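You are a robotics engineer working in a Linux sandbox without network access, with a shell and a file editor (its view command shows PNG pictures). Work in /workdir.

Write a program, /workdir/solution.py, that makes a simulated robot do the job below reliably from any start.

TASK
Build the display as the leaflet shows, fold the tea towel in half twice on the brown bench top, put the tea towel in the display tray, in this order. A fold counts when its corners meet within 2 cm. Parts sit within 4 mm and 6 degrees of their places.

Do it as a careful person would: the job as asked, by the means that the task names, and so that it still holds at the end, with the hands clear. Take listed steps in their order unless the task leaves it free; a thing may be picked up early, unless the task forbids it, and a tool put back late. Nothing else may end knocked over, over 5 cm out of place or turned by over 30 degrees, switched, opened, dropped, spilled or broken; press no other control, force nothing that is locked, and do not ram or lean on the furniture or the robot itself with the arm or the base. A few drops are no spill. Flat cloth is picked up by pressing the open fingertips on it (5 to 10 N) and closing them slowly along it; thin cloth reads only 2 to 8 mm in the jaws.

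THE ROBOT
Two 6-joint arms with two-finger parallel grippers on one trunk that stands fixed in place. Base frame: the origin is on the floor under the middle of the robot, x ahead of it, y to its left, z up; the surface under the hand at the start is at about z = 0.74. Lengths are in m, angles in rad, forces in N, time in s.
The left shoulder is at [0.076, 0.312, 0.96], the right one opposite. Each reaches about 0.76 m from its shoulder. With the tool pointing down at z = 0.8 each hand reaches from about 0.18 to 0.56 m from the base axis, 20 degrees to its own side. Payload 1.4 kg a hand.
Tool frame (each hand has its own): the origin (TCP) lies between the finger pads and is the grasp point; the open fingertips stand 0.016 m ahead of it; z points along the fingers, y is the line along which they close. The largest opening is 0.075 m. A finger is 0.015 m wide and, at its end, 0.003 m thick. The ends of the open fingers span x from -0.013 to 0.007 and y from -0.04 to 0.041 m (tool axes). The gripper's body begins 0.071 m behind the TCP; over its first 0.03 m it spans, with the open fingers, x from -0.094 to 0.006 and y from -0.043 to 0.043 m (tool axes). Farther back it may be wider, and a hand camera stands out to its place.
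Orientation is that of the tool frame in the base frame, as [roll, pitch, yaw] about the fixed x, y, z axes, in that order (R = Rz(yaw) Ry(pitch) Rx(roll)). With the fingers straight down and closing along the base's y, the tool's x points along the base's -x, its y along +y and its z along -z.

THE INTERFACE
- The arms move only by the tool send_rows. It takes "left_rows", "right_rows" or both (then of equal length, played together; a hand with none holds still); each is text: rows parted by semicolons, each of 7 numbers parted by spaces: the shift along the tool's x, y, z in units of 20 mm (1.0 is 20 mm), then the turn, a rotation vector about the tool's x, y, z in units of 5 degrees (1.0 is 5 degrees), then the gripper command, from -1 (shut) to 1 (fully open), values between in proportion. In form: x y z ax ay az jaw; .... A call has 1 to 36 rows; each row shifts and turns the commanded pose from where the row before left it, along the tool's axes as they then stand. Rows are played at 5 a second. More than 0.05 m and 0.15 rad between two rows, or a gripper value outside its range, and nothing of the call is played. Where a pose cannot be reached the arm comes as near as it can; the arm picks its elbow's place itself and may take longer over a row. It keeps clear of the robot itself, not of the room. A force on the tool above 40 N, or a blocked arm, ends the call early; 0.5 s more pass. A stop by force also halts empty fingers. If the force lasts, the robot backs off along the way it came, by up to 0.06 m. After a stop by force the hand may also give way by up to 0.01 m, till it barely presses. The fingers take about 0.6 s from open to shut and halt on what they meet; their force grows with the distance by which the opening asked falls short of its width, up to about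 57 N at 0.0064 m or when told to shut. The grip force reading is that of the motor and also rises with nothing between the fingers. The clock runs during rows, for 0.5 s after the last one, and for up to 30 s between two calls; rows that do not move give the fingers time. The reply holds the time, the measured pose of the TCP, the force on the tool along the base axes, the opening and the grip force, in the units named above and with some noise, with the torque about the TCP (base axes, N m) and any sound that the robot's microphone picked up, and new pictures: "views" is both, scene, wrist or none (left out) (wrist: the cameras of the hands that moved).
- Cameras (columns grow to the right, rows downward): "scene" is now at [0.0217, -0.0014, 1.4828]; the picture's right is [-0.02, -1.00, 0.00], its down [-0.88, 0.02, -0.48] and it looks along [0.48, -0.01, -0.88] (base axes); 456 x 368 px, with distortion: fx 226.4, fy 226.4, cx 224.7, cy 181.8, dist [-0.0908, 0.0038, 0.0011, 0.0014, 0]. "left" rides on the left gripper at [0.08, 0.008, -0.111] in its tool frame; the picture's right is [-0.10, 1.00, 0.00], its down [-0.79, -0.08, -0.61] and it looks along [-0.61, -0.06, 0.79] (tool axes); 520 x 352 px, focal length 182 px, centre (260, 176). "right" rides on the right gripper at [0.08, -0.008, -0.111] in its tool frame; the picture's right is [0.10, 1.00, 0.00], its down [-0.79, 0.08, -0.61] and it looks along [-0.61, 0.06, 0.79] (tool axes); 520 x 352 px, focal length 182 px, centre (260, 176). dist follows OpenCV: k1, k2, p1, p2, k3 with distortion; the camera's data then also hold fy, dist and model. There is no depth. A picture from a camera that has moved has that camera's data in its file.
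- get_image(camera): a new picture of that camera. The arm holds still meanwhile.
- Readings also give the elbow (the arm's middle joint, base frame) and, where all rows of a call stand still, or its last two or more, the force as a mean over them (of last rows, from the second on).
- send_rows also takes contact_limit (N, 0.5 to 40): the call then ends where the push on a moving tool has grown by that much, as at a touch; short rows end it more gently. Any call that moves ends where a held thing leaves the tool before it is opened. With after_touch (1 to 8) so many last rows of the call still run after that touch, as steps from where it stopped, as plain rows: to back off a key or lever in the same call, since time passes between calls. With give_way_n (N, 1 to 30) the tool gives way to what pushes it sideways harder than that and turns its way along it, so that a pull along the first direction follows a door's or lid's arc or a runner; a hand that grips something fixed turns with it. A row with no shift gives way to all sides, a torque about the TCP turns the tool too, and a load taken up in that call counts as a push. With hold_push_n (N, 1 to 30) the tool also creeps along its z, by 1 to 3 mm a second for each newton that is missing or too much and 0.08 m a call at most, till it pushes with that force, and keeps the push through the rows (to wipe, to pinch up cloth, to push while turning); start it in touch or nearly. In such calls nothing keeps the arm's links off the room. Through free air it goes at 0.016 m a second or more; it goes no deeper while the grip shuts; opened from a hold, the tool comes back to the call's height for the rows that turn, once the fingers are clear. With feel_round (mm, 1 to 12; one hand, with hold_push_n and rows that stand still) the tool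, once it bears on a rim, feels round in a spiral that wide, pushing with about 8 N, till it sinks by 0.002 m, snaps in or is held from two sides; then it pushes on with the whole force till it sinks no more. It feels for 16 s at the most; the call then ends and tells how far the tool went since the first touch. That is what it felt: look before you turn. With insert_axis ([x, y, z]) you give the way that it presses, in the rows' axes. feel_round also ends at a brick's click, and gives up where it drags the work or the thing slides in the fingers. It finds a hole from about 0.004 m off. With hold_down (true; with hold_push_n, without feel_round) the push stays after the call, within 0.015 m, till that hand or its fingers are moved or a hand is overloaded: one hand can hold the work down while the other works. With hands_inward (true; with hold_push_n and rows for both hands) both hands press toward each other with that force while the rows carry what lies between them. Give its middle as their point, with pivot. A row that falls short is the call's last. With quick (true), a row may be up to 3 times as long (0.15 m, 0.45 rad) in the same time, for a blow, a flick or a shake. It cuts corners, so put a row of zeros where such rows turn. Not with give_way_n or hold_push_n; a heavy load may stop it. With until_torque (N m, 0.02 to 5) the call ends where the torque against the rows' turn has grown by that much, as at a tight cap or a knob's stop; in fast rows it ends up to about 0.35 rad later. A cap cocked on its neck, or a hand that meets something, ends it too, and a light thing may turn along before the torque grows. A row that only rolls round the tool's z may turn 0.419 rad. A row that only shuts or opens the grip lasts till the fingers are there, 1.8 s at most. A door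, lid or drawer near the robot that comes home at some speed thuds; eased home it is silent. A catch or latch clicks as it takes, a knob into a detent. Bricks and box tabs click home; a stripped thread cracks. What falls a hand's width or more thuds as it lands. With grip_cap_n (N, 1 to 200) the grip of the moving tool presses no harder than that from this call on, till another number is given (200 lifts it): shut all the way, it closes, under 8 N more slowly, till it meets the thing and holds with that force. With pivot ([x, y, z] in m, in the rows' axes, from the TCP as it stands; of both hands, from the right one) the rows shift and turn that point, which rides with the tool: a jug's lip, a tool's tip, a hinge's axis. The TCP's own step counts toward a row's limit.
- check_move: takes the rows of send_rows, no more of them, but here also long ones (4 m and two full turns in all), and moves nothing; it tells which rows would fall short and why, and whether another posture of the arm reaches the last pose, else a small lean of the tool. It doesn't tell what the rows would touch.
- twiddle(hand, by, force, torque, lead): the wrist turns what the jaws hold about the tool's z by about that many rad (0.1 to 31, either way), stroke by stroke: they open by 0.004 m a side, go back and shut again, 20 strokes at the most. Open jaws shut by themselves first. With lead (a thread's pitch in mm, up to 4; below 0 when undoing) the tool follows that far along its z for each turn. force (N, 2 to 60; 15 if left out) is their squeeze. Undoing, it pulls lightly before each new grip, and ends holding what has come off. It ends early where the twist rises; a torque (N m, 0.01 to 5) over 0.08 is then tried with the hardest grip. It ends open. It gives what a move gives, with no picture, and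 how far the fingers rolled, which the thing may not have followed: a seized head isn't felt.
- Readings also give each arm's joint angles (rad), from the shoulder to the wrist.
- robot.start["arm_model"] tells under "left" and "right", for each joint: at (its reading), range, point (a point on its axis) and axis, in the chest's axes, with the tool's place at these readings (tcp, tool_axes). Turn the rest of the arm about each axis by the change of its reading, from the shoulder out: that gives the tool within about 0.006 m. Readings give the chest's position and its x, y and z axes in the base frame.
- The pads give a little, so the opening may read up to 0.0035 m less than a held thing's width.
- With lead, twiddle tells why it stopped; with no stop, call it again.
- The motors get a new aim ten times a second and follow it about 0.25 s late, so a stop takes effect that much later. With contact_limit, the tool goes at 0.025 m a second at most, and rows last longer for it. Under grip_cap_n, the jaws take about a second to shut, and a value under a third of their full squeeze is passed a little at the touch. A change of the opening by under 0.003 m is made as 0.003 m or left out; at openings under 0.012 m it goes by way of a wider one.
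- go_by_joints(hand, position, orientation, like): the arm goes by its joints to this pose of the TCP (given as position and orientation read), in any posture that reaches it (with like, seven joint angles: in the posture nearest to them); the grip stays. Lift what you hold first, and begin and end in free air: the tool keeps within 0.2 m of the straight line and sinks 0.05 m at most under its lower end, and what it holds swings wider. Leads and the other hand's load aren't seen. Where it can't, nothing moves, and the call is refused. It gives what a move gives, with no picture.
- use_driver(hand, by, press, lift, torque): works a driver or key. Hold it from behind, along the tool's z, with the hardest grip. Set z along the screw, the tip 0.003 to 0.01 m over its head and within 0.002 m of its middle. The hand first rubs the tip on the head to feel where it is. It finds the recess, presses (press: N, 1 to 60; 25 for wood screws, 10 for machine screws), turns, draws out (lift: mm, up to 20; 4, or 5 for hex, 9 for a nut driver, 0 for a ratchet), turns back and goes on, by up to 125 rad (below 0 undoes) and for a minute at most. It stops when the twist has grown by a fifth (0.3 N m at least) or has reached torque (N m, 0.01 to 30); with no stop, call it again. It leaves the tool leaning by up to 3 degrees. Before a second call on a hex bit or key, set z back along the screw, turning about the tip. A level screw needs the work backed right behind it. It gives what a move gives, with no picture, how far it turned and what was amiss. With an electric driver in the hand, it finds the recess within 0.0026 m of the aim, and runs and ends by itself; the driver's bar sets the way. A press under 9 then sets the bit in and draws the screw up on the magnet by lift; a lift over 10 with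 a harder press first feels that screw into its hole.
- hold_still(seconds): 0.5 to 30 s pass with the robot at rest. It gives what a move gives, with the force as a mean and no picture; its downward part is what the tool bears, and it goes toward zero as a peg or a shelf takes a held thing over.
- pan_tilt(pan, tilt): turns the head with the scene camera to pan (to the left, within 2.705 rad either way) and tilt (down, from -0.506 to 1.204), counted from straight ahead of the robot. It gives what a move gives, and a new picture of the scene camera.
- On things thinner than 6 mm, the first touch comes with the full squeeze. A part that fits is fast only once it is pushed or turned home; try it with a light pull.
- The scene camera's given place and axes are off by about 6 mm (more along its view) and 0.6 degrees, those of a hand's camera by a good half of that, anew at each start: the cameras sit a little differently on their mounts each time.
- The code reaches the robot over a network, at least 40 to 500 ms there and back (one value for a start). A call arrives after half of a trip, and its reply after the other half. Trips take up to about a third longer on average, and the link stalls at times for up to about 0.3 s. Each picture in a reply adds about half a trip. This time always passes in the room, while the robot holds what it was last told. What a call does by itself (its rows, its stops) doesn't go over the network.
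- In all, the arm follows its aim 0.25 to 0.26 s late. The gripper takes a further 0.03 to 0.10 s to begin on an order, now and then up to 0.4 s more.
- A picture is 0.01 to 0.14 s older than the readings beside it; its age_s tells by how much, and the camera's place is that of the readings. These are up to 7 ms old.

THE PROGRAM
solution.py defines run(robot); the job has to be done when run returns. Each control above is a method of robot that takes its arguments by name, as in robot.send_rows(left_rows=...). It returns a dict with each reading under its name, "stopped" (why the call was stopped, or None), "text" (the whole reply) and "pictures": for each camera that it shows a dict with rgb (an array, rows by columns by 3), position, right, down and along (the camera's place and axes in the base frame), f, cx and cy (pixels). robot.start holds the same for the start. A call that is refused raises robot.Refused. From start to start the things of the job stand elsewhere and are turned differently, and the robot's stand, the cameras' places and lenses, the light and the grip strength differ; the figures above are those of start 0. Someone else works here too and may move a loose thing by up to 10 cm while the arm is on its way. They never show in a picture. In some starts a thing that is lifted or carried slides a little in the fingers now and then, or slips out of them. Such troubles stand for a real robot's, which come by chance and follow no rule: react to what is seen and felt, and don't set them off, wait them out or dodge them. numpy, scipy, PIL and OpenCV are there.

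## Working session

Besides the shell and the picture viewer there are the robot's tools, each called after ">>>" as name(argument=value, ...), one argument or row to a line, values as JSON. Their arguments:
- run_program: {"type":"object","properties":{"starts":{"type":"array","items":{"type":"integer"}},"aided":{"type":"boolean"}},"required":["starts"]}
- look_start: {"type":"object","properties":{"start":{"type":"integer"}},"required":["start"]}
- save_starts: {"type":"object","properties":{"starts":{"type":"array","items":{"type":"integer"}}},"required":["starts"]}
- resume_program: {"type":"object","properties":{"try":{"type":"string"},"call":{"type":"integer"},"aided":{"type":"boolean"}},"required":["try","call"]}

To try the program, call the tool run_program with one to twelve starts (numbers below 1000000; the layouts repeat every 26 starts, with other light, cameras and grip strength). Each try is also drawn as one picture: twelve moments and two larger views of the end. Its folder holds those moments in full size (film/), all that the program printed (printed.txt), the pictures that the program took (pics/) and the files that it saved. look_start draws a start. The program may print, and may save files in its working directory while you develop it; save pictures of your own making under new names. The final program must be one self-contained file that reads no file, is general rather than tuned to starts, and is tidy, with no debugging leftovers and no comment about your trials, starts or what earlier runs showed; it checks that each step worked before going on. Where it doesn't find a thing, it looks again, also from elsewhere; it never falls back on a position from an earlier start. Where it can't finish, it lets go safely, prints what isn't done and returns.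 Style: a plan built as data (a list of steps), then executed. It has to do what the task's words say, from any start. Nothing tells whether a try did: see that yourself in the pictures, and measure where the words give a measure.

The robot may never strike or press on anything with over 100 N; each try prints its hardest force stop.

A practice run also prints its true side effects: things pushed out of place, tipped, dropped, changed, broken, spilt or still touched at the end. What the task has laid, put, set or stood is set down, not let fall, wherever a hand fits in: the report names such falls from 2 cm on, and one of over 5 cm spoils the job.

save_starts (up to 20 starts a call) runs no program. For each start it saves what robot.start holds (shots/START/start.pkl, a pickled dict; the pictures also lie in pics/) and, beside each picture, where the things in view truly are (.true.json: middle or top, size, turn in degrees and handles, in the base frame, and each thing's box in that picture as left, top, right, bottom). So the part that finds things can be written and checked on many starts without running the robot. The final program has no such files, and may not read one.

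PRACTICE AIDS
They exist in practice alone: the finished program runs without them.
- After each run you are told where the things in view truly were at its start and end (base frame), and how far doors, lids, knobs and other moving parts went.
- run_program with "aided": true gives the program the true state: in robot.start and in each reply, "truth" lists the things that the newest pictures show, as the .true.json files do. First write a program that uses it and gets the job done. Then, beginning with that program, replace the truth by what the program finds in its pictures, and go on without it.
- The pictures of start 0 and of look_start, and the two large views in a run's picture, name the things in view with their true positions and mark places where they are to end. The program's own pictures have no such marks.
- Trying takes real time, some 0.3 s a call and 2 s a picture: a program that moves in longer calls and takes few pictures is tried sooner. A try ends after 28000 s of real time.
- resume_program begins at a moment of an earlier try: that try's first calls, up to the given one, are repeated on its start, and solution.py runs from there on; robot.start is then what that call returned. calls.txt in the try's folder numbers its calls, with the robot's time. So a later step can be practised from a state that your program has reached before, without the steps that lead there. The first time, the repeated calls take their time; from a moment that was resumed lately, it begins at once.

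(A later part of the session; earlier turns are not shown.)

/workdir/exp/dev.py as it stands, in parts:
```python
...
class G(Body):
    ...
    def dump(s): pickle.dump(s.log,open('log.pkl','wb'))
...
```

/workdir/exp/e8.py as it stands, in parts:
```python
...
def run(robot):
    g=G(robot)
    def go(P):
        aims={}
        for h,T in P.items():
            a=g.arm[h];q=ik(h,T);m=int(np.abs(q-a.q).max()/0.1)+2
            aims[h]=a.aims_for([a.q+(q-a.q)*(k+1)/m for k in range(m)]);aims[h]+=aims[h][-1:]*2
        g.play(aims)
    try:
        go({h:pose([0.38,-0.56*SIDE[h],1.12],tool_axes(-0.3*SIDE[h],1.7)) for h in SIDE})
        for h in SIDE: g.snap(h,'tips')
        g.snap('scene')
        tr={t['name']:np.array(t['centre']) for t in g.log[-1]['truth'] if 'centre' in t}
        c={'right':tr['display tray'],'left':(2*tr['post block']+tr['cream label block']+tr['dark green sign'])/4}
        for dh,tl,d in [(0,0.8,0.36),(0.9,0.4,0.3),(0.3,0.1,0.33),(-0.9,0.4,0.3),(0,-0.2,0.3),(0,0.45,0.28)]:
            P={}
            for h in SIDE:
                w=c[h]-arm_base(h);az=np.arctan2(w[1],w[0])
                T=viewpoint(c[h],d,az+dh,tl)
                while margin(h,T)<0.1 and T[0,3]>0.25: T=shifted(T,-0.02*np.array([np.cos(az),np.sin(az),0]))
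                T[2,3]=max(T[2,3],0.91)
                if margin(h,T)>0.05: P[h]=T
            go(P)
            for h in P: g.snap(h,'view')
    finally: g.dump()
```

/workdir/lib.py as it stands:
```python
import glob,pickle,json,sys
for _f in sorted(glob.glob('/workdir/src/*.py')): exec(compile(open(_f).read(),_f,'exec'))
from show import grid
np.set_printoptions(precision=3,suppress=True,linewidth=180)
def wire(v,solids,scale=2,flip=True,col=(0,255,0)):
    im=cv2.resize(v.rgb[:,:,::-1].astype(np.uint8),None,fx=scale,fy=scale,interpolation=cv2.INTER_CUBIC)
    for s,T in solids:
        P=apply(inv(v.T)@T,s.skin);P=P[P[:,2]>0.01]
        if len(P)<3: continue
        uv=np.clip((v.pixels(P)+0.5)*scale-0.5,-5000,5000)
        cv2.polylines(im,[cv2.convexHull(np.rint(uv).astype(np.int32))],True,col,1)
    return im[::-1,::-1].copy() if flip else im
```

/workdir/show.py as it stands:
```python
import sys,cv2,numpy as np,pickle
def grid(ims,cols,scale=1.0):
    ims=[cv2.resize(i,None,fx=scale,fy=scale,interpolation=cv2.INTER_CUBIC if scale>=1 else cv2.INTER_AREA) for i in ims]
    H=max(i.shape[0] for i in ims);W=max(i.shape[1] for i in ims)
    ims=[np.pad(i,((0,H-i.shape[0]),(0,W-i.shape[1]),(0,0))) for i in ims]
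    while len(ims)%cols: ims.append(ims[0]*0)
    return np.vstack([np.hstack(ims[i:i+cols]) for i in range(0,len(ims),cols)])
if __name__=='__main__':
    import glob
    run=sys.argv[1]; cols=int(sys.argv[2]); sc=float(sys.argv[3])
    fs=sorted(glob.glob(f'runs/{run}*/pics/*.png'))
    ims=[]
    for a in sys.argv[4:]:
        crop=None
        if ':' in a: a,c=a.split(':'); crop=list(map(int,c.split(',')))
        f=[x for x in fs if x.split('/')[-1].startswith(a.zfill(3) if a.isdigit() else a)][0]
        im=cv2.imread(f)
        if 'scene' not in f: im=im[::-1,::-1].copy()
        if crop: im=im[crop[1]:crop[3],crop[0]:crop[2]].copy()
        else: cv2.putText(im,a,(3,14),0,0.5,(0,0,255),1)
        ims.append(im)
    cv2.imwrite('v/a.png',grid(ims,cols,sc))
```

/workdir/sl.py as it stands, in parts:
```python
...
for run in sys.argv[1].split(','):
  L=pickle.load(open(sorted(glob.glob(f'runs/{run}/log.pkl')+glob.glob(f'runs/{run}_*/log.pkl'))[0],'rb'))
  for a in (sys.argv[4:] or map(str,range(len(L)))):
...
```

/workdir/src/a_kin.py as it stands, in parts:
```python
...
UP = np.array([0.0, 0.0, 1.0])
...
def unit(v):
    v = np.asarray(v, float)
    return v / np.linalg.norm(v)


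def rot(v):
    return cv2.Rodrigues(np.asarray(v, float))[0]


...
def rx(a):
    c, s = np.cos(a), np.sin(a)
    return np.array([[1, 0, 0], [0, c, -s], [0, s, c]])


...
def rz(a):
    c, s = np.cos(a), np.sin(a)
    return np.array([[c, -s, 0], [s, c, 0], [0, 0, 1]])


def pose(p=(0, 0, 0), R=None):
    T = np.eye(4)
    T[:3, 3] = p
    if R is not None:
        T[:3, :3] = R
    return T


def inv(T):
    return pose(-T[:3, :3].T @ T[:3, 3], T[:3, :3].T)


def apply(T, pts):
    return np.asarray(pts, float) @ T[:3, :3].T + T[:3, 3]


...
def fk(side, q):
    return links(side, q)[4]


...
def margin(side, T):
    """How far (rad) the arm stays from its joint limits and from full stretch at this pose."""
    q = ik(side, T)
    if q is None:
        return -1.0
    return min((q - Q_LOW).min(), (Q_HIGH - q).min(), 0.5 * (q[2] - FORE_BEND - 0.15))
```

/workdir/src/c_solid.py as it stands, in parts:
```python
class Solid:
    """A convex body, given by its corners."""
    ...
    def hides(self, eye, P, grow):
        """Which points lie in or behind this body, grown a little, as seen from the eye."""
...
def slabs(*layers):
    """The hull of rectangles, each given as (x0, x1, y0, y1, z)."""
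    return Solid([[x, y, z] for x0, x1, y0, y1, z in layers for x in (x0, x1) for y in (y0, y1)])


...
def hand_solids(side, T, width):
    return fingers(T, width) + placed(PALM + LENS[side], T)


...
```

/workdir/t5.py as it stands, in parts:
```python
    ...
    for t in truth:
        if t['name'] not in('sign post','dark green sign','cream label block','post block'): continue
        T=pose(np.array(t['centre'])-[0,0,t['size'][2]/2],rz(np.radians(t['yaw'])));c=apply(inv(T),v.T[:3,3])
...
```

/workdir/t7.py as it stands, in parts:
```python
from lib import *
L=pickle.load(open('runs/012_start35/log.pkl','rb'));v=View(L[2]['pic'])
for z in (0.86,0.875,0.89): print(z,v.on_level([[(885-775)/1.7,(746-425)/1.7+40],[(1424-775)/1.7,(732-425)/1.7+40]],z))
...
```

View /workdir/v/a.png

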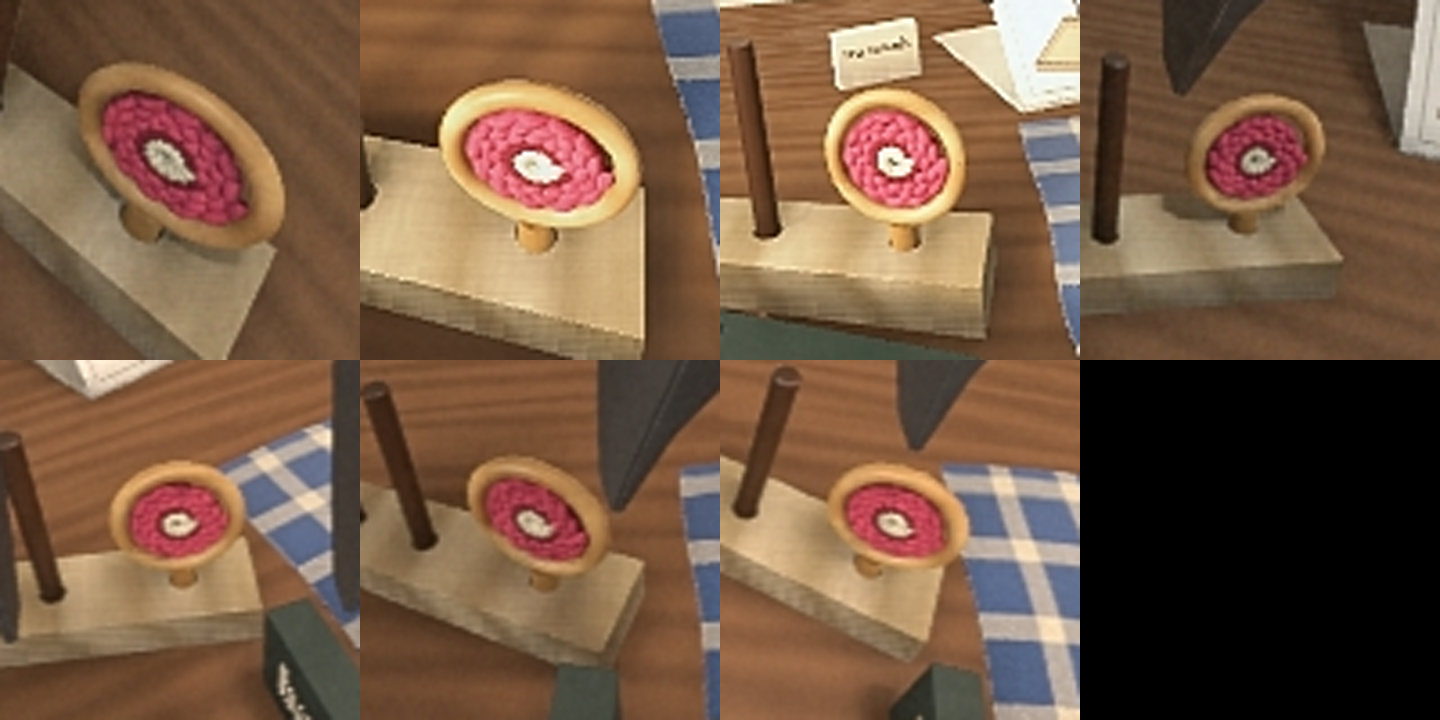

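```bash
cd /workdir && cat > src/d_view.py <<'E'


def sample(image, uv):
    """Bilinear samples of an image at an array of pixels."""
    flat = np.asarray(uv, np.float32).reshape(-1, 2)
    grid = np.r_[flat, np.zeros((512 - len(flat) % 512, 2), np.float32)].reshape(-1, 512, 2)
    out = cv2.remap(image, grid, None, cv2.INTER_LINEAR, borderMode=cv2.BORDER_REPLICATE)
    return out.reshape((-1,) + image.shape[2:])[:len(flat)].reshape(uv.shape[:-1] + image.shape[2:])


def stated_pose(picture):
    axes = np.array([picture["right"], picture["down"], picture["along"]], float).T
    return pose(picture["position"], Rotation.from_matrix(axes).as_matrix())


class View:
    """A picture with the lens that took it and the frame of its camera."""

    def __init__(self, picture, camera):
        self.rgb = np.asarray(picture["rgb"], np.float32)
        self.height, self.width = self.rgb.shape[:2]
        self.camera = camera
        self.f = np.array([picture["f"], picture.get("fy", picture["f"])], float)
        self.centre = np.array([picture["cx"], picture["cy"]], float) - 0.5
        self.dist = np.asarray(picture.get("dist", np.zeros(5)), float)
        self.slopes = {}

    @property
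    def T(self):
        return self.camera.T

    def pixels(self, P):
        """Pixels of points given in the camera's frame."""
        xy = np.where(P[..., 2:] > 0.01, P[..., :2] / np.maximum(P[..., 2:], 0.01), 9.0)
        if self.dist.any():
            k1, k2, p1, p2, k3 = self.dist
            x, y = xy[..., 0], xy[..., 1]
            r2 = np.minimum(x * x + y * y, 3.0)
            k = 1 + r2 * (k1 + r2 * (k2 + r2 * k3))
            xy = np.stack([x * k + 2 * p1 * x * y + p2 * (r2 + 2 * x * x),
                           y * k + p1 * (r2 + 2 * y * y) + 2 * p2 * x * y], -1)
        return xy * self.f + self.centre

    def project(self, P):
        return self.pixels(apply(inv(self.T), P))

    def on_level(self, uv, z):
        """Where the rays through these pixels meet a level plane."""
        K = np.array([[self.f[0], 0, self.centre[0]], [0, self.f[1], self.centre[1]], [0, 0, 1]])
        xy = cv2.undistortPoints(np.asarray(uv, float).reshape(-1, 1, 2), K, self.dist).reshape(-1, 2)
        T = self.T
        d = np.c_[xy, np.ones(len(xy))] @ T[:3, :3].T
        return T[:3, 3] + d * ((z - T[2, 3]) / np.minimum(d[:, 2], -1e-3))[:, None]

    def shows(self, uv, border=3):
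        return ((uv > border) & (uv < np.array([self.width, self.height]) - 1 - border)).all(-1)

    def across(self, P, tangents):
        """Pixels of edge points in the camera's frame, and the edges' normals in the picture."""
        uv = self.pixels(P)
        t = self.pixels(P + tangents * 1e-3) - uv
        t /= np.linalg.norm(t, axis=-1, keepdims=True) + 1e-9
        return uv, np.stack([-t[..., 1], t[..., 0]], -1)

    def contrast(self, uv, normals, blur):
        """How fast the colour changes along and across the normals, per pixel."""
        if blur not in self.slopes:
            smooth = cv2.GaussianBlur(self.rgb, (0, 0), blur)
            self.slopes[blur] = [cv2.Sobel(smooth, cv2.CV_32F, dx, 1 - dx, ksize=1) / 2 for dx in (1, 0)]
        gx, gy = (sample(g, uv) for g in self.slopes[blur])
        nx, ny = normals[..., :1], normals[..., 1:]
        return np.linalg.norm(gx * nx + gy * ny, axis=-1), np.linalg.norm(gx * ny - gy * nx, axis=-1)
E
cat > src/e_belief.py <<'E'


def step(d):
    """The pose of a small shift and turn."""
    return pose(d[:3], rot(d[3:]))


def twist_map(T):
    """Turns a small shift and turn in a frame's own axes into a twist in the base frame."""
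    R = T[:3, :3]
    return np.block([[R, np.cross(T[:3, 3], R.T).T], [np.zeros((3, 3)), R]])


def spread(mm, degrees):
    """A covariance from standard deviations along and about the three axes."""
    return np.diag(np.r_[np.ones(3) * mm / 1000, np.ones(3) * np.radians(degrees)] ** 2)


class Frame:
    """A pose that hangs on a parent frame and is known up to six small errors."""

    def __init__(self, belief, parent, local, doubt):
        self.belief, self.parent, self.local = belief, parent, local
        self.slot = belief.enrol(self)
        belief.forget(self, doubt)

    @property
    def T(self):
        return self.parent.T @ self.local if self.parent else self.local

    def twist(self):
        J = self.parent.twist() if self.parent else np.zeros((6, len(self.belief.cov)))
        J[:, self.slot] += twist_map(self.T)
        return J

    def nudge(self, d):
        self.local = self.local @ step(d)

    def reset(self, parent, T, doubt):
        self.parent, self.local = parent, inv(parent.T) @ T if parent else T
        self.belief.forget(self, doubt)


class Joints(Frame):
    """The tool's frame as the motors read it; its six errors are the joints' offsets."""

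    def __init__(self, belief, side, q):
        self.side, self.q = side, q
        super().__init__(belief, None, np.zeros(6), np.diag(np.radians([0.25, 3, 4, 4, 2, 2]) ** 2))

    @property
    def T(self):
        return fk(self.side, self.q + self.local)

    def twist(self):
        J, back = np.zeros((6, len(self.belief.cov))), inv(self.T)
        for k in range(6):
            D = fk(self.side, self.q + self.local + np.eye(6)[k] * 1e-6) @ back
            J[:, self.slot.start + k] = np.r_[D[:3, 3], D[2, 1], D[0, 2], D[1, 0]] / 1e-6
        return J

    def nudge(self, d):
        self.local = self.local + d


def edge_errors(view, C, points, uv, normals):
    """How far model points miss their measured edges, and how that changes with the model's pose."""
    P = apply(C, points)
    here = view.pixels(P)
    slide = np.stack([((view.pixels(P + C[:3, k] * 1e-5) - here) * normals).sum(1) / 1e-5 for k in range(3)], 1)
    return ((uv - here) * normals).sum(1), np.c_[slide, np.cross(points, slide)]


class Belief:
    """One Gaussian over the errors of all frames: arms, cameras and things."""

    def __init__(self):
        self.frames, self.cov = [], np.zeros((0, 0))

    def enrol(self, frame):
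        self.frames.append(frame)
        self.cov = np.pad(self.cov, (0, 6))
        return slice(len(self.cov) - 6, len(self.cov))

    def forget(self, frame, doubt, keep=0.0):
        """Keeps only a share of what is known about a frame's own error, and adds doubt."""
        self.cov[frame.slot] *= keep
        self.cov[:, frame.slot] *= keep
        self.cov[frame.slot, frame.slot] += doubt

    def lever(self, frame, other):
        """How the errors move a frame against another one, in its own axes."""
        return np.linalg.solve(twist_map(frame.T), frame.twist() - other.twist())

    def between(self, frame, other):
        A = self.lever(frame, other)
        return A @ self.cov @ A.T

    def fuse(self, view, frame, match, limit=np.inf):
        """Takes measured edges in, unless they surprise by more than the limit."""
        before = [f.local for f in self.frames]
        prior, x = np.linalg.inv(self.cov), np.zeros(len(self.cov))
        for _ in range(4):
            r, G = edge_errors(view, inv(view.T) @ frame.T, match.points, match.uv, match.normals)
            A, W = self.lever(frame, view.camera), match.weights[:, None]
            H = prior + A.T @ (G.T @ (G * W)) @ A
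            dx = np.linalg.solve(H, A.T @ ((G * W).T @ r) - prior @ x)
            x += dx
            for f in self.frames:
                f.nudge(dx[f.slot])
        self.surprise = x @ prior @ x
        if not self.surprise < limit:
            for f, local in zip(self.frames, before):
                f.local = local
            return False
        cov = np.linalg.inv(H)
        self.cov = (cov + cov.T) / 2
        return True
E
cat > src/f_shapes.py <<'E'


def stroke(a, b, radius=0.0, spacing=0.005):
    """Edge points along a line, as rows of place, tangent and the radius of a rod around it."""
    length = np.linalg.norm(np.subtract(b, a))
    count = max(2, round((length - 0.004) / spacing))
    t = np.linspace(0.002 / length, 1 - 0.002 / length, 2 * count + 1)[1::2, None]
    return np.c_[a + np.subtract(b, a) * t, np.tile([*unit(np.subtract(b, a)), radius], (count, 1))]


def circle(T, size, radius=0.0, count=16):
    a = np.arange(count) * 2 * np.pi / count
    out = np.c_[np.cos(a), np.sin(a), 0 * a]
    return np.c_[apply(T, out * size), np.cross(UP, out) @ T[:3, :3].T, np.full(count, radius)]


def loop(x, y0, y1, z, spacing=0.005):
    corners = [(-x, y0, z), (x, y0, z), (x, y1, z), (-x, y1, z)]
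    return np.vstack([stroke(corners[k - 1], corners[k], 0, spacing) for k in range(4)])


def creases(solid, spacing=0.005):
    return np.vstack([stroke(a, b, 0, spacing) for a, b in solid.edges])


def dowel_edges(z0, z1):
    return np.vstack([stroke((0, 0, z0), (0, 0, z1), s * DOWEL, 0.004) for s in (-1, 1)])


def lattice(x, y, z, counts):
    axes = [np.linspace(low, high, n) for (low, high), n in zip((x, y, z), counts)]
    return np.stack(np.meshgrid(*axes), -1).reshape(-1, 3)


class Shape:
    """A kind of thing in its own frame (origin under its middle): bodies, edges, colour and ways to rest."""

    def __init__(self, solids, edges, colour, core, rests=()):
        self.solids, self.edges, self.colour, self.core = solids, np.vstack(edges), colour, core
        self.corners = np.vstack([s.corners for s in solids])
        self.middle = (self.corners.min(0) + self.corners.max(0)) / 2
        self.rests = [pose([0, 0, -(self.corners @ R[2]).min()], R) for R in (np.eye(3), *rests)]

    def outline(self, eye):
        """The edge points that the shape itself does not hide from an eye, and their tangents."""
        P, tangents = self.edges[:, :3], self.edges[:, 3:6]
        aside = np.cross(tangents, P - eye)
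        P = P + aside * self.edges[:, 6:] / (np.linalg.norm(aside, axis=1, keepdims=True) + 1e-9)
        seen = ~np.any([s.hides(eye, P, -0.0009) for s in self.solids], 0)
        return P[seen], tangents[seen]


BENCH_Z = 0.74
DOWEL = 0.006
RAIL_Y, RAIL_Z, HOLE_X = 0.150, 0.028, 0.060
RING = pose([0, 0, 0.057], rx(np.pi / 2))
FLAT = (rx(np.pi / 2), rx(-np.pi / 2))
LABEL_BODY, SIGN_BODY, BLOCK_BODY = box(0.07, 0.012, 0, 0.046), box(0.17, 0.02, 0, 0.05), box(0.17, 0.05, 0, 0.022)

LABEL = Shape([LABEL_BODY], [creases(LABEL_BODY, 0.004)], "cream",
              lattice((-0.03, 0.03), (-0.003, 0.003), (0.004, 0.042), (5, 2, 3)), FLAT)
SIGN = Shape([SIGN_BODY], [creases(SIGN_BODY), circle(pose([0, 0, 0.05]), 0.0064)], "green",
             lattice((-0.08, 0.08), (-0.006, 0.006), (0.004, 0.046), (8, 2, 2)), FLAT)
BLOCK = Shape([BLOCK_BODY], [creases(BLOCK_BODY)], "khaki",
              lattice((-0.08, 0.08), (-0.02, 0.02), (0.004, 0.018), (8, 2, 2)))
POST = Shape([rod((0, 0, 0), (0, 0, 0.11), DOWEL, 12)],
             [dowel_edges(0, 0.11)] + [circle(pose([0, 0, z]), 0.0053, 0, 12) for z in (0, 0.11)], "dark wood",
             lattice((0, 0), (0, 0), (0.005, 0.105), (1, 1, 14)), FLAT[:1])
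HOOP = Shape([rod((0, -0.004, 0.057), (0, 0.004, 0.057), 0.03, 16), rod((0, 0, 0), (0, 0, 0.028), DOWEL, 12)],
             [circle(RING, 0.027, s * 0.004, 36) for s in (-1, 1)] + [dowel_edges(0, 0.028), circle(pose(), 0.0053, 0, 12)],
             "pink", circle(RING, 0.015, 0, 12)[:, :3], FLAT)
TRAY = Shape([box(0.235, 0.324, 0, 0.005)] + [
    slabs((x0, x1, y0, y1, 0), (x0, x1, y0, y1, RAIL_Z)) for x0, x1, y0, y1 in (
        (-0.1175, 0.1175, 0.132, 0.162), (-0.1175, 0.1175, -0.162, -0.156),
        (-0.1175, -0.1115, -0.162, 0.162), (0.1115, 0.1175, -0.162, 0.162))],
    [loop(0.1175, -0.162, 0.162, z, 0.012) for z in (0, RAIL_Z)] + [loop(0.1115, -0.156, 0.132, RAIL_Z, 0.012)]
    + [loop(0.036, RAIL_Y - 0.0066, RAIL_Y + 0.0066, RAIL_Z, 0.004)]
    + [circle(pose([s * HOLE_X, RAIL_Y, RAIL_Z]), 0.0063) for s in (-1, 1)], "pine",
    lattice((-0.1, 0.1), (-0.145, 0.125), (0.015, 0.015), (5, 6, 1)))
E
cat > src/g_match.py <<'E'


def hidden(eye, P, screens):
    """Which points lie behind any of the screens: placed solids, each with a margin."""
    out = np.zeros(len(P), bool)
    if len(P):
        middle = P.mean(0)
        ray, size = middle - eye, np.linalg.norm(P - middle, axis=1).max()
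        for solid, T, grow in screens:
            c = apply(T, solid.middle) - eye
            if np.linalg.norm(c - ray * np.clip(c @ ray / (ray @ ray), 0, 1)) < solid.radius + size + grow:
                back = inv(T)
                out |= solid.hides(apply(back, eye), apply(back, P), grow)
    return out


def in_sight(view, shape, T, screens):
    """The edge points and tangents of a placed shape that the picture should show."""
    eye = view.T[:3, 3]
    P, tangents = shape.outline(apply(inv(T), eye))
    world = apply(T, P)
    keep = view.shows(view.project(world)) & ~hidden(eye, world, screens)
    return P[keep], tangents[keep]


def rate(view, shape, T, steps, screens, blur):
    """How well edges and colour fit the picture after each of these small steps from T."""
    P, tangents = in_sight(view, shape, T, screens)
    if len(P) < 8:
        return np.zeros(len(steps))
    every = 1 + len(P) // 90
    P, tangents = P[::every], tangents[::every]
    core = shape.core[~hidden(view.T[:3, 3], apply(T, shape.core), screens)]
    C = inv(view.T) @ T
    R = C[:3, :3] @ Rotation.from_rotvec(steps[:, 3:]).as_matrix()
    t = apply(C, steps[:, :3])[:, None]
    uv, normals = view.across(P @ R.transpose(0, 2, 1) + t, tangents @ R.transpose(0, 2, 1))
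    along, aside = view.contrast(uv, normals, blur)
    score = (np.tanh(np.maximum(along - aside, 0) * (blur + 0.6) / 25) * view.shows(uv)).mean(1)
    if len(core):
        uv = view.pixels(core @ R.transpose(0, 2, 1) + t)
        score += 0.7 * (sample(view.tint(shape.colour), uv) * view.shows(uv)).mean(1)
    return score


def anneal(view, shape, T, doubt, screens):
    """Searches round T, as far as the doubt goes, for the pose that fits the picture best."""
    rng = np.random.default_rng(0)
    mean, cov, weigh = np.zeros(6), doubt, np.linalg.inv(doubt)
    for blur, count in ((2.0, 900), (2.0, 400), (1.2, 400), (1.2, 300), (0.7, 300)):
        steps = rng.standard_normal((count, 6)) @ np.linalg.cholesky(cov).T
        steps[0] = 0
        score = rate(view, shape, T @ step(mean), steps, screens, blur)
        score -= 0.004 * np.einsum("ni,ij,nj->n", steps + mean, weigh, steps + mean)
        best = steps[np.argsort(-score)[:25]]
        mean, cov = mean + best[:3].mean(0), 0.8 * np.cov(best.T) + 0.1 * cov
    return T @ step(mean)


class Match:
    """A shape's edges as found in a picture, starting from a pose near the true one."""

    def __init__(self, view, shape, T, doubt, screens):
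        self.T, self.quality, self.count = T, 0.0, 0
        prior, x = np.linalg.inv(doubt), np.zeros(6)
        for reach in (4, 3, 2, 1.5):
            self.points, tangents = in_sight(view, shape, self.T, screens)
            if len(self.points) < 8:
                self.count = 0
                return
            C = inv(view.T) @ self.T
            uv, self.normals = view.across(apply(C, self.points), tangents @ C[:3, :3].T)
            self.uv, trust = self.nearest_edges(view, uv, self.normals, reach)
            self.count = len(uv)
            worth = min(1.0, 60 / self.count) / 0.6 ** 2
            for _ in range(3):
                r, G = edge_errors(view, inv(view.T) @ self.T, self.points, self.uv, self.normals)
                self.weights = worth * trust / (1 + (r / (0.3 * reach)) ** 2)
                W = self.weights[:, None]
                dx = np.linalg.solve(prior + G.T @ (G * W), (G * W).T @ r - prior @ x)
                self.T, x = self.T @ step(dx), x + dx
        self.quality = np.mean((np.abs(r) < 0.8) * np.minimum(1, 2 * trust))
        self.score = rate(view, shape, self.T, np.zeros((1, 6)), screens, 0.7)[0]

    @staticmethod
    def nearest_edges(view, uv, normals, reach):
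        """The likeliest edge along each normal, and how far it can be trusted."""
        offsets = np.arange(-reach - 0.5, reach + 0.6, 0.5)
        line = uv[:, None] + normals[:, None] * offsets[:, None]
        beside = np.c_[normals[:, 1], -normals[:, 0]][:, None] * 0.8
        along, aside = np.mean([view.contrast(line + k * beside, normals[:, None], 0.6) for k in (-1, 0, 1)], 0)
        inner = along[:, 1:-1]
        peaks = (inner >= along[:, :-2]) & (inner > along[:, 2:]) & (inner > 1.3 * aside[:, 1:-1])
        merit = peaks * np.sqrt(inner) * np.exp(-0.5 * (offsets[1:-1] / reach) ** 2)
        rows, k = np.arange(len(uv)), merit.argmax(1) + 1
        a, b, c = along[rows, k - 1], along[rows, k], along[rows, k + 1]
        shift = offsets[k] + 0.5 * np.clip(0.5 * (a - c) / np.minimum(a - 2 * b + c, -1e-6), -1, 1)
        return uv + normals * shift[:, None], (merit.max(1) > 0) * np.clip((b - 3) / 15, 0, 1)
E
cat > t8.py <<'E'
from lib import *
View.tint=lambda s,c:np.zeros(s.rgb.shape[:2],np.float32)
SH={'display tray':TRAY,'post block':BLOCK,'dark green sign':SIGN,'cream label block':LABEL,'little woven hoop':HOOP,'sign post':POST}
def truepose(t): return pose(np.array(t['centre'])-[0,0,t['size'][2]/2],rz(np.radians(t['yaw'])))
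out=[];ims=[]
for run in ['012_start33','012_start35','012_start37','012_start41','012_start28','012_start32','012_start47','012_start49']:
    L=pickle.load(open(f'runs/{run}/log.pkl','rb'))
    n=int(run.split('start')[1])%26
    tr=[t for t in json.load(open(f'shots/{n}/pics/000_scene.true.json'))['things'] if t['name'] in SH and 'centre' in t]
    tr.sort(key=lambda t:list(SH).index(t['name']))
    B=Belief();things=[Frame(B,None,truepose(t),spread(0.7,0.4)) for t in tr]
    J={};H={};C={}
    for e in L:
        h=e['cam']
        if h not in C:
            if h=='scene': C[h]=Frame(B,None,stated_pose(e['pic']),spread(8,0.6))
            else:
                J[h]=Joints(B,h,e['arms'][h]['q']);H[h]=Frame(B,J[h],np.eye(4),spread(2,0.5));C[h]=Frame(B,H[h],inv(J[h].T)@stated_pose(e['pic']),spread(3,0.4))
        if e['tag']=='tips': continue
        if h!='scene': J[h].q=e['arms'][h]['q'];H[h].local=np.eye(4);B.forget(H[h],spread(2,0.5))
        v=View(e['pic'],C[h]);txt='';got=[]
        for t,f in zip(tr,things):
            if h!='scene' and (h=='right')!=('tray' in t['name']): continue
            sh=SH[t['name']]
            scr=[(s,g.T,0.001) for u,g in zip(tr,things) if g is not f for s in SH[u['name']].solids]
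            if h!='scene': scr+=[(s,T,0.004) for s,T in hand_solids(h,H[h].T,0.075)[:7]]
            D=B.between(f,C[h])+spread(1,0.5);t0=time.time()
            m=Match(v,sh,anneal(v,sh,f.T,D,scr),D,scr)
            ok=m.count>15 and m.quality>0.5 and B.fuse(v,f,m,40)
            txt+=' %s %d q%.2f %s|'%(t['name'][-4:],m.count,m.quality,'%.0f'%B.surprise if ok else 'NO')
            if ok: got.append((t['name'],m.T,scr))
        out.append((run,h,e['pic'],v.T,got))
        if run[-2:] in('33','35'): print(h[0],txt)
    print(run,[np.degrees(J[h].local).round(1) for h in J])
pickle.dump([(r,h,p,T,[(n,X,[(s.corners,A,g) for s,A,g in scr]) for n,X,scr in got]) for r,h,p,T,got in out],open('fit1.pkl','wb'))
E
time python3 t8.py
```

```text
s  tray 292 q0.75 1| lock 116 q0.84 0| sign 151 q0.72 2| lock 86 q0.81 1| hoop 49 q0.69 1| post 54 q0.83 1| post 56 q0.84 0|
l  lock 104 q0.87 7| sign 146 q0.91 4| lock 84 q0.80 3| hoop 39 q0.92 4| post 42 q0.62 1| post 56 q0.89 1|
r  tray 273 q0.70 3|
l  lock 134 q0.97 5| sign 119 q0.76 31| lock 85 q0.98 21| hoop 54 q0.70 3| post 38 q0.92 4| post 53 q0.68 3|
r  tray 124 q0.75 3|
l  lock 117 q0.89 2| sign 118 q0.97 14| lock 34 q0.91 5| hoop 50 q0.70 1| post 43 q0.98 0| post 56 q0.84 0|
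r  tray 192 q0.79 1|
l  lock 117 q0.96 4| sign 97 q0.85 NO| lock 23 q0.87 2| hoop 47 q0.72 1| post 56 q0.84 6| post 56 q0.85 1|
r  tray 225 q0.79 4|
l  lock 78 q0.99 4| sign 130 q0.74 18| lock 0 q0.00 NO| hoop 45 q0.84 0| post 0 q0.00 NO| post 56 q0.80 2|
r  tray 97 q0.79 5|
l  lock 105 q0.95 2| sign 40 q0.86 6| lock 84 q0.80 10| hoop 37 q0.92 1| post 49 q0.69 5| post 56 q0.87 1|
r  tray 176 q0.68 4|
012_start33 [array([ 0.5,  1.1, -0.9,  2.3, -0.1, -4. ]), array([-0.3,  0.6, -0.3,  0.8, -0.8,  2.1])]
s  tray 292 q0.46 NO| lock 119 q0.91 0| sign 151 q0.97 1| lock 84 q0.96 1| hoop 39 q0.81 2| post 54 q0.87 1| post 56 q0.91 1|
l  lock 83 q0.82 2| sign 0 q0.00 NO| lock 57 q0.84 3| hoop 39 q0.97 2| post 54 q0.63 9| post 54 q0.74 9|
l  lock 108 q0.80 20| sign 140 q0.91 24| lock 0 q0.00 NO| hoop 44 q0.77 0| post 54 q0.80 3| post 54 q0.86 6|
r  tray 198 q0.86 1|
l  lock 105 q0.86 9| sign 34 q1.00 7| lock 46 q0.93 5| hoop 49 q0.59 12| post 54 q0.71 0| post 54 q0.76 1|
r  tray 172 q0.87 3|
l  lock 89 q0.78 16| sign 0 q0.00 NO| lock 84 q0.87 2| hoop 50 q0.73 1| post 54 q0.87 15| post 54 q0.93 2|
r  tray 200 q0.77 2|
l  lock 106 q0.84 7| sign 79 q0.77 16| lock 84 q0.83 14| hoop 48 q0.73 9| post 33 q0.73 0| post 54 q0.76 2|
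r  tray 148 q0.85 5|
l  lock 71 q0.91 2| sign 0 q0.00 NO| lock 51 q0.96 2| hoop 39 q0.87 2| post 54 q0.64 5| post 54 q0.83 2|
r  tray 171 q0.71 8|
012_start35 [array([-0.7, -0.8,  0. , -3.2, -0.6,  0.2]), array([-0. ,  0.2,  0.5,  0.9, -0.8, -1.8])]
012_start37 [array([ 0.2,  0.4, -0. ,  0.6,  0.3, -0.6]), array([ 0. , -1.9,  3.1,  1.7, -2.1,  1.2])]
012_start41 [array([-0.3, -0.6,  0.6, -0.9, -0.6,  0.8]), array([-0.2,  0.2, -0.3,  1.8, -0.8,  2.1])]
012_start28 [array([0., 0., 0., 0., 0., 0.]), array([0., 0., 0., 0., 0., 0.])]
012_start32 [array([0., 0., 0., 0., 0., 0.]), array([0., 0., 0., 0., 0., 0.])]
012_start47 [array([0., 0., 0., 0., 0., 0.]), array([0., 0., 0., 0., 0., 0.])]
012_start49 [array([0., 0., 0., 0., 0., 0.]), array([0., 0., 0., 0., 0., 0.])]
real	0m16.541s
user	0m16.080s
sys	0m0.484s
```

```bash
cd /workdir && cat > t9.py <<'E'
from lib import *
SH={'display tray':TRAY,'post block':BLOCK,'dark green sign':SIGN,'cream label block':LABEL,'little woven hoop':HOOP,'sign post':POST}
class F:
    def __init__(s,T): s.T=T
D={};ref=[]
for run,h,pic,T,got in pickle.load(open('fit1.pkl','rb')):
    v=View(pic,F(T));g=np.log(cv2.GaussianBlur(v.rgb,(0,0),0.7)+4);f=np.dstack([g[...,0]-g[...,1],g[...,2]-g[...,1],g[...,1]])
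    n=int(run.split('start')[1])%26;tr=json.load(open(f'shots/{n}/pics/000_scene.true.json'))['things']
    b=[t for t in tr if 'bench' in t['name']][0]['top'];C=np.array([t for t in tr if 'towel' in t['name']][0]['own_corners'])
    if not got: continue
    scr=[(Solid(c),A,0.006) for c,A,_ in got[0][2]]+[(s,got[0][1],0.006) for s in SH[got[0][0]].solids]
    P=lattice((max(0.23,b[0]-0.37),b[0]+0.3),(b[1]-0.64,b[1]+0.64),(0.74,0.74),(70,130,1))
    P=P[v.shows(v.project(P))&~hidden(T[:3,3],P,scr)]
    d=np.array([cv2.pointPolygonTest(C[:,:2].astype(np.float32),tuple(map(float,p[:2])),True) for p in P])
    be=P[(d<-0.02)&~((P[:,0]>0.58)&(abs(P[:,1]-b[1])<0.33))];r=np.median(sample(f,v.project(be)),0);ref.append(r)
    add=lambda k,P:D.setdefault(k,[]).append(sample(f,v.project(P))-r)
    add('bench',be);add('towel',P[d>0.02])
    for n,X,sc in got:
        P=apply(X,SH[n].core);P=P[v.shows(v.project(P))&~hidden(T[:3,3],P,[(Solid(c),A,0.002) for c,A,_ in sc])];add(n,P)
        if 'hoop' in n: add('ring',apply(X,circle(RING,0.027,0,12)[:,:3]))
    if h!='scene': D.setdefault('grip',[]).append(sample(f,np.array([[170,235],[180,225],[345,235],[335,225],[260,290],[240,340.]]))-r)
print('ref',np.percentile(ref,[0,10,50,90,100],axis=0).T)
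im=np.full((700,1400,3),255,np.uint8)
cols=dict(zip(D,[(0,80,160),(255,0,0),(0,200,255),(0,160,160),(0,120,0),(150,150,150),(255,0,255),(0,128,255),(0,0,0),(255,200,0)]))
for k,l in D.items():
    X=np.vstack(l);print(k,cols[k],len(X),*[np.percentile(X[:,i],[5,25,50,75,95]).round(2) for i in range(3)])
    for x in X[np.random.permutation(len(X))[:700]]:
        cv2.circle(im,(int(450+x[0]*400),int(550-x[1]*400)),1,cols[k],-1);cv2.circle(im,(int(1150+x[0]*300),int(330-x[2]*200)),1,cols[k],-1)
cv2.imwrite('v/a.png',im)
E
python3 t9.py
```

```text
ref [[ 0.289  0.315  0.361  0.39   0.425]
 [-0.47  -0.435 -0.37  -0.334 -0.321]
 [ 4.208  4.344  4.584  4.694  4.831]]
bench (0, 80, 160) 87804 [-0.09 -0.02  0.    0.01  0.04] [-0.06 -0.02  0.    0.03  0.14] [-0.22 -0.07  0.    0.07  0.33]
towel (255, 0, 0) 28712 [-0.56 -0.43 -0.35 -0.31 -0.27] [0.27 0.35 0.42 0.55 0.69] [0.   0.23 0.45 0.6  0.85]
display tray (0, 200, 255) 689 [-0.14 -0.09 -0.06 -0.03  0.01] [-0.23 -0.16 -0.11 -0.07 -0.02] [0.02 0.28 0.45 0.57 0.71]
post block (0, 160, 160) 686 [-0.23 -0.21 -0.19 -0.16 -0.09] [0.   0.06 0.09 0.12 0.16] [-0.03  0.2   0.39  0.52  0.64]
dark green sign (0, 120, 0) 619 [-0.45 -0.42 -0.39 -0.31 -0.21] [0.1  0.19 0.23 0.27 0.32] [-0.88 -0.43 -0.17 -0.04  0.35]
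cream label block (150, 150, 150) 802 [-0.37 -0.32 -0.27 -0.23 -0.16] [0.1  0.2  0.23 0.27 0.33] [0.13 0.45 0.69 0.86 1.  ]
little woven hoop (255, 0, 255) 372 [-0.11  0.26  0.45  0.57  0.69] [0.13 0.35 0.49 0.57 0.63] [-0.46 -0.3  -0.17  0.08  0.53]
ring (0, 128, 255) 372 [-0.21 -0.09 -0.04  0.02  0.18] [-0.13 -0.07  0.02  0.1   0.27] [-0.01  0.24  0.4   0.55  0.71]
sign post (0, 0, 0) 658 [-0.    0.04  0.08  0.1   0.14] [-0.21 -0.13 -0.07 -0.03  0.06] [-0.98 -0.77 -0.66 -0.56 -0.41]
grip (255, 200, 0) 264 [-0.32 -0.28 -0.25 -0.21 -0.15] [0.16 0.22 0.26 0.3  0.35] [-1.03 -0.78 -0.62 -0.43 -0.13]
```

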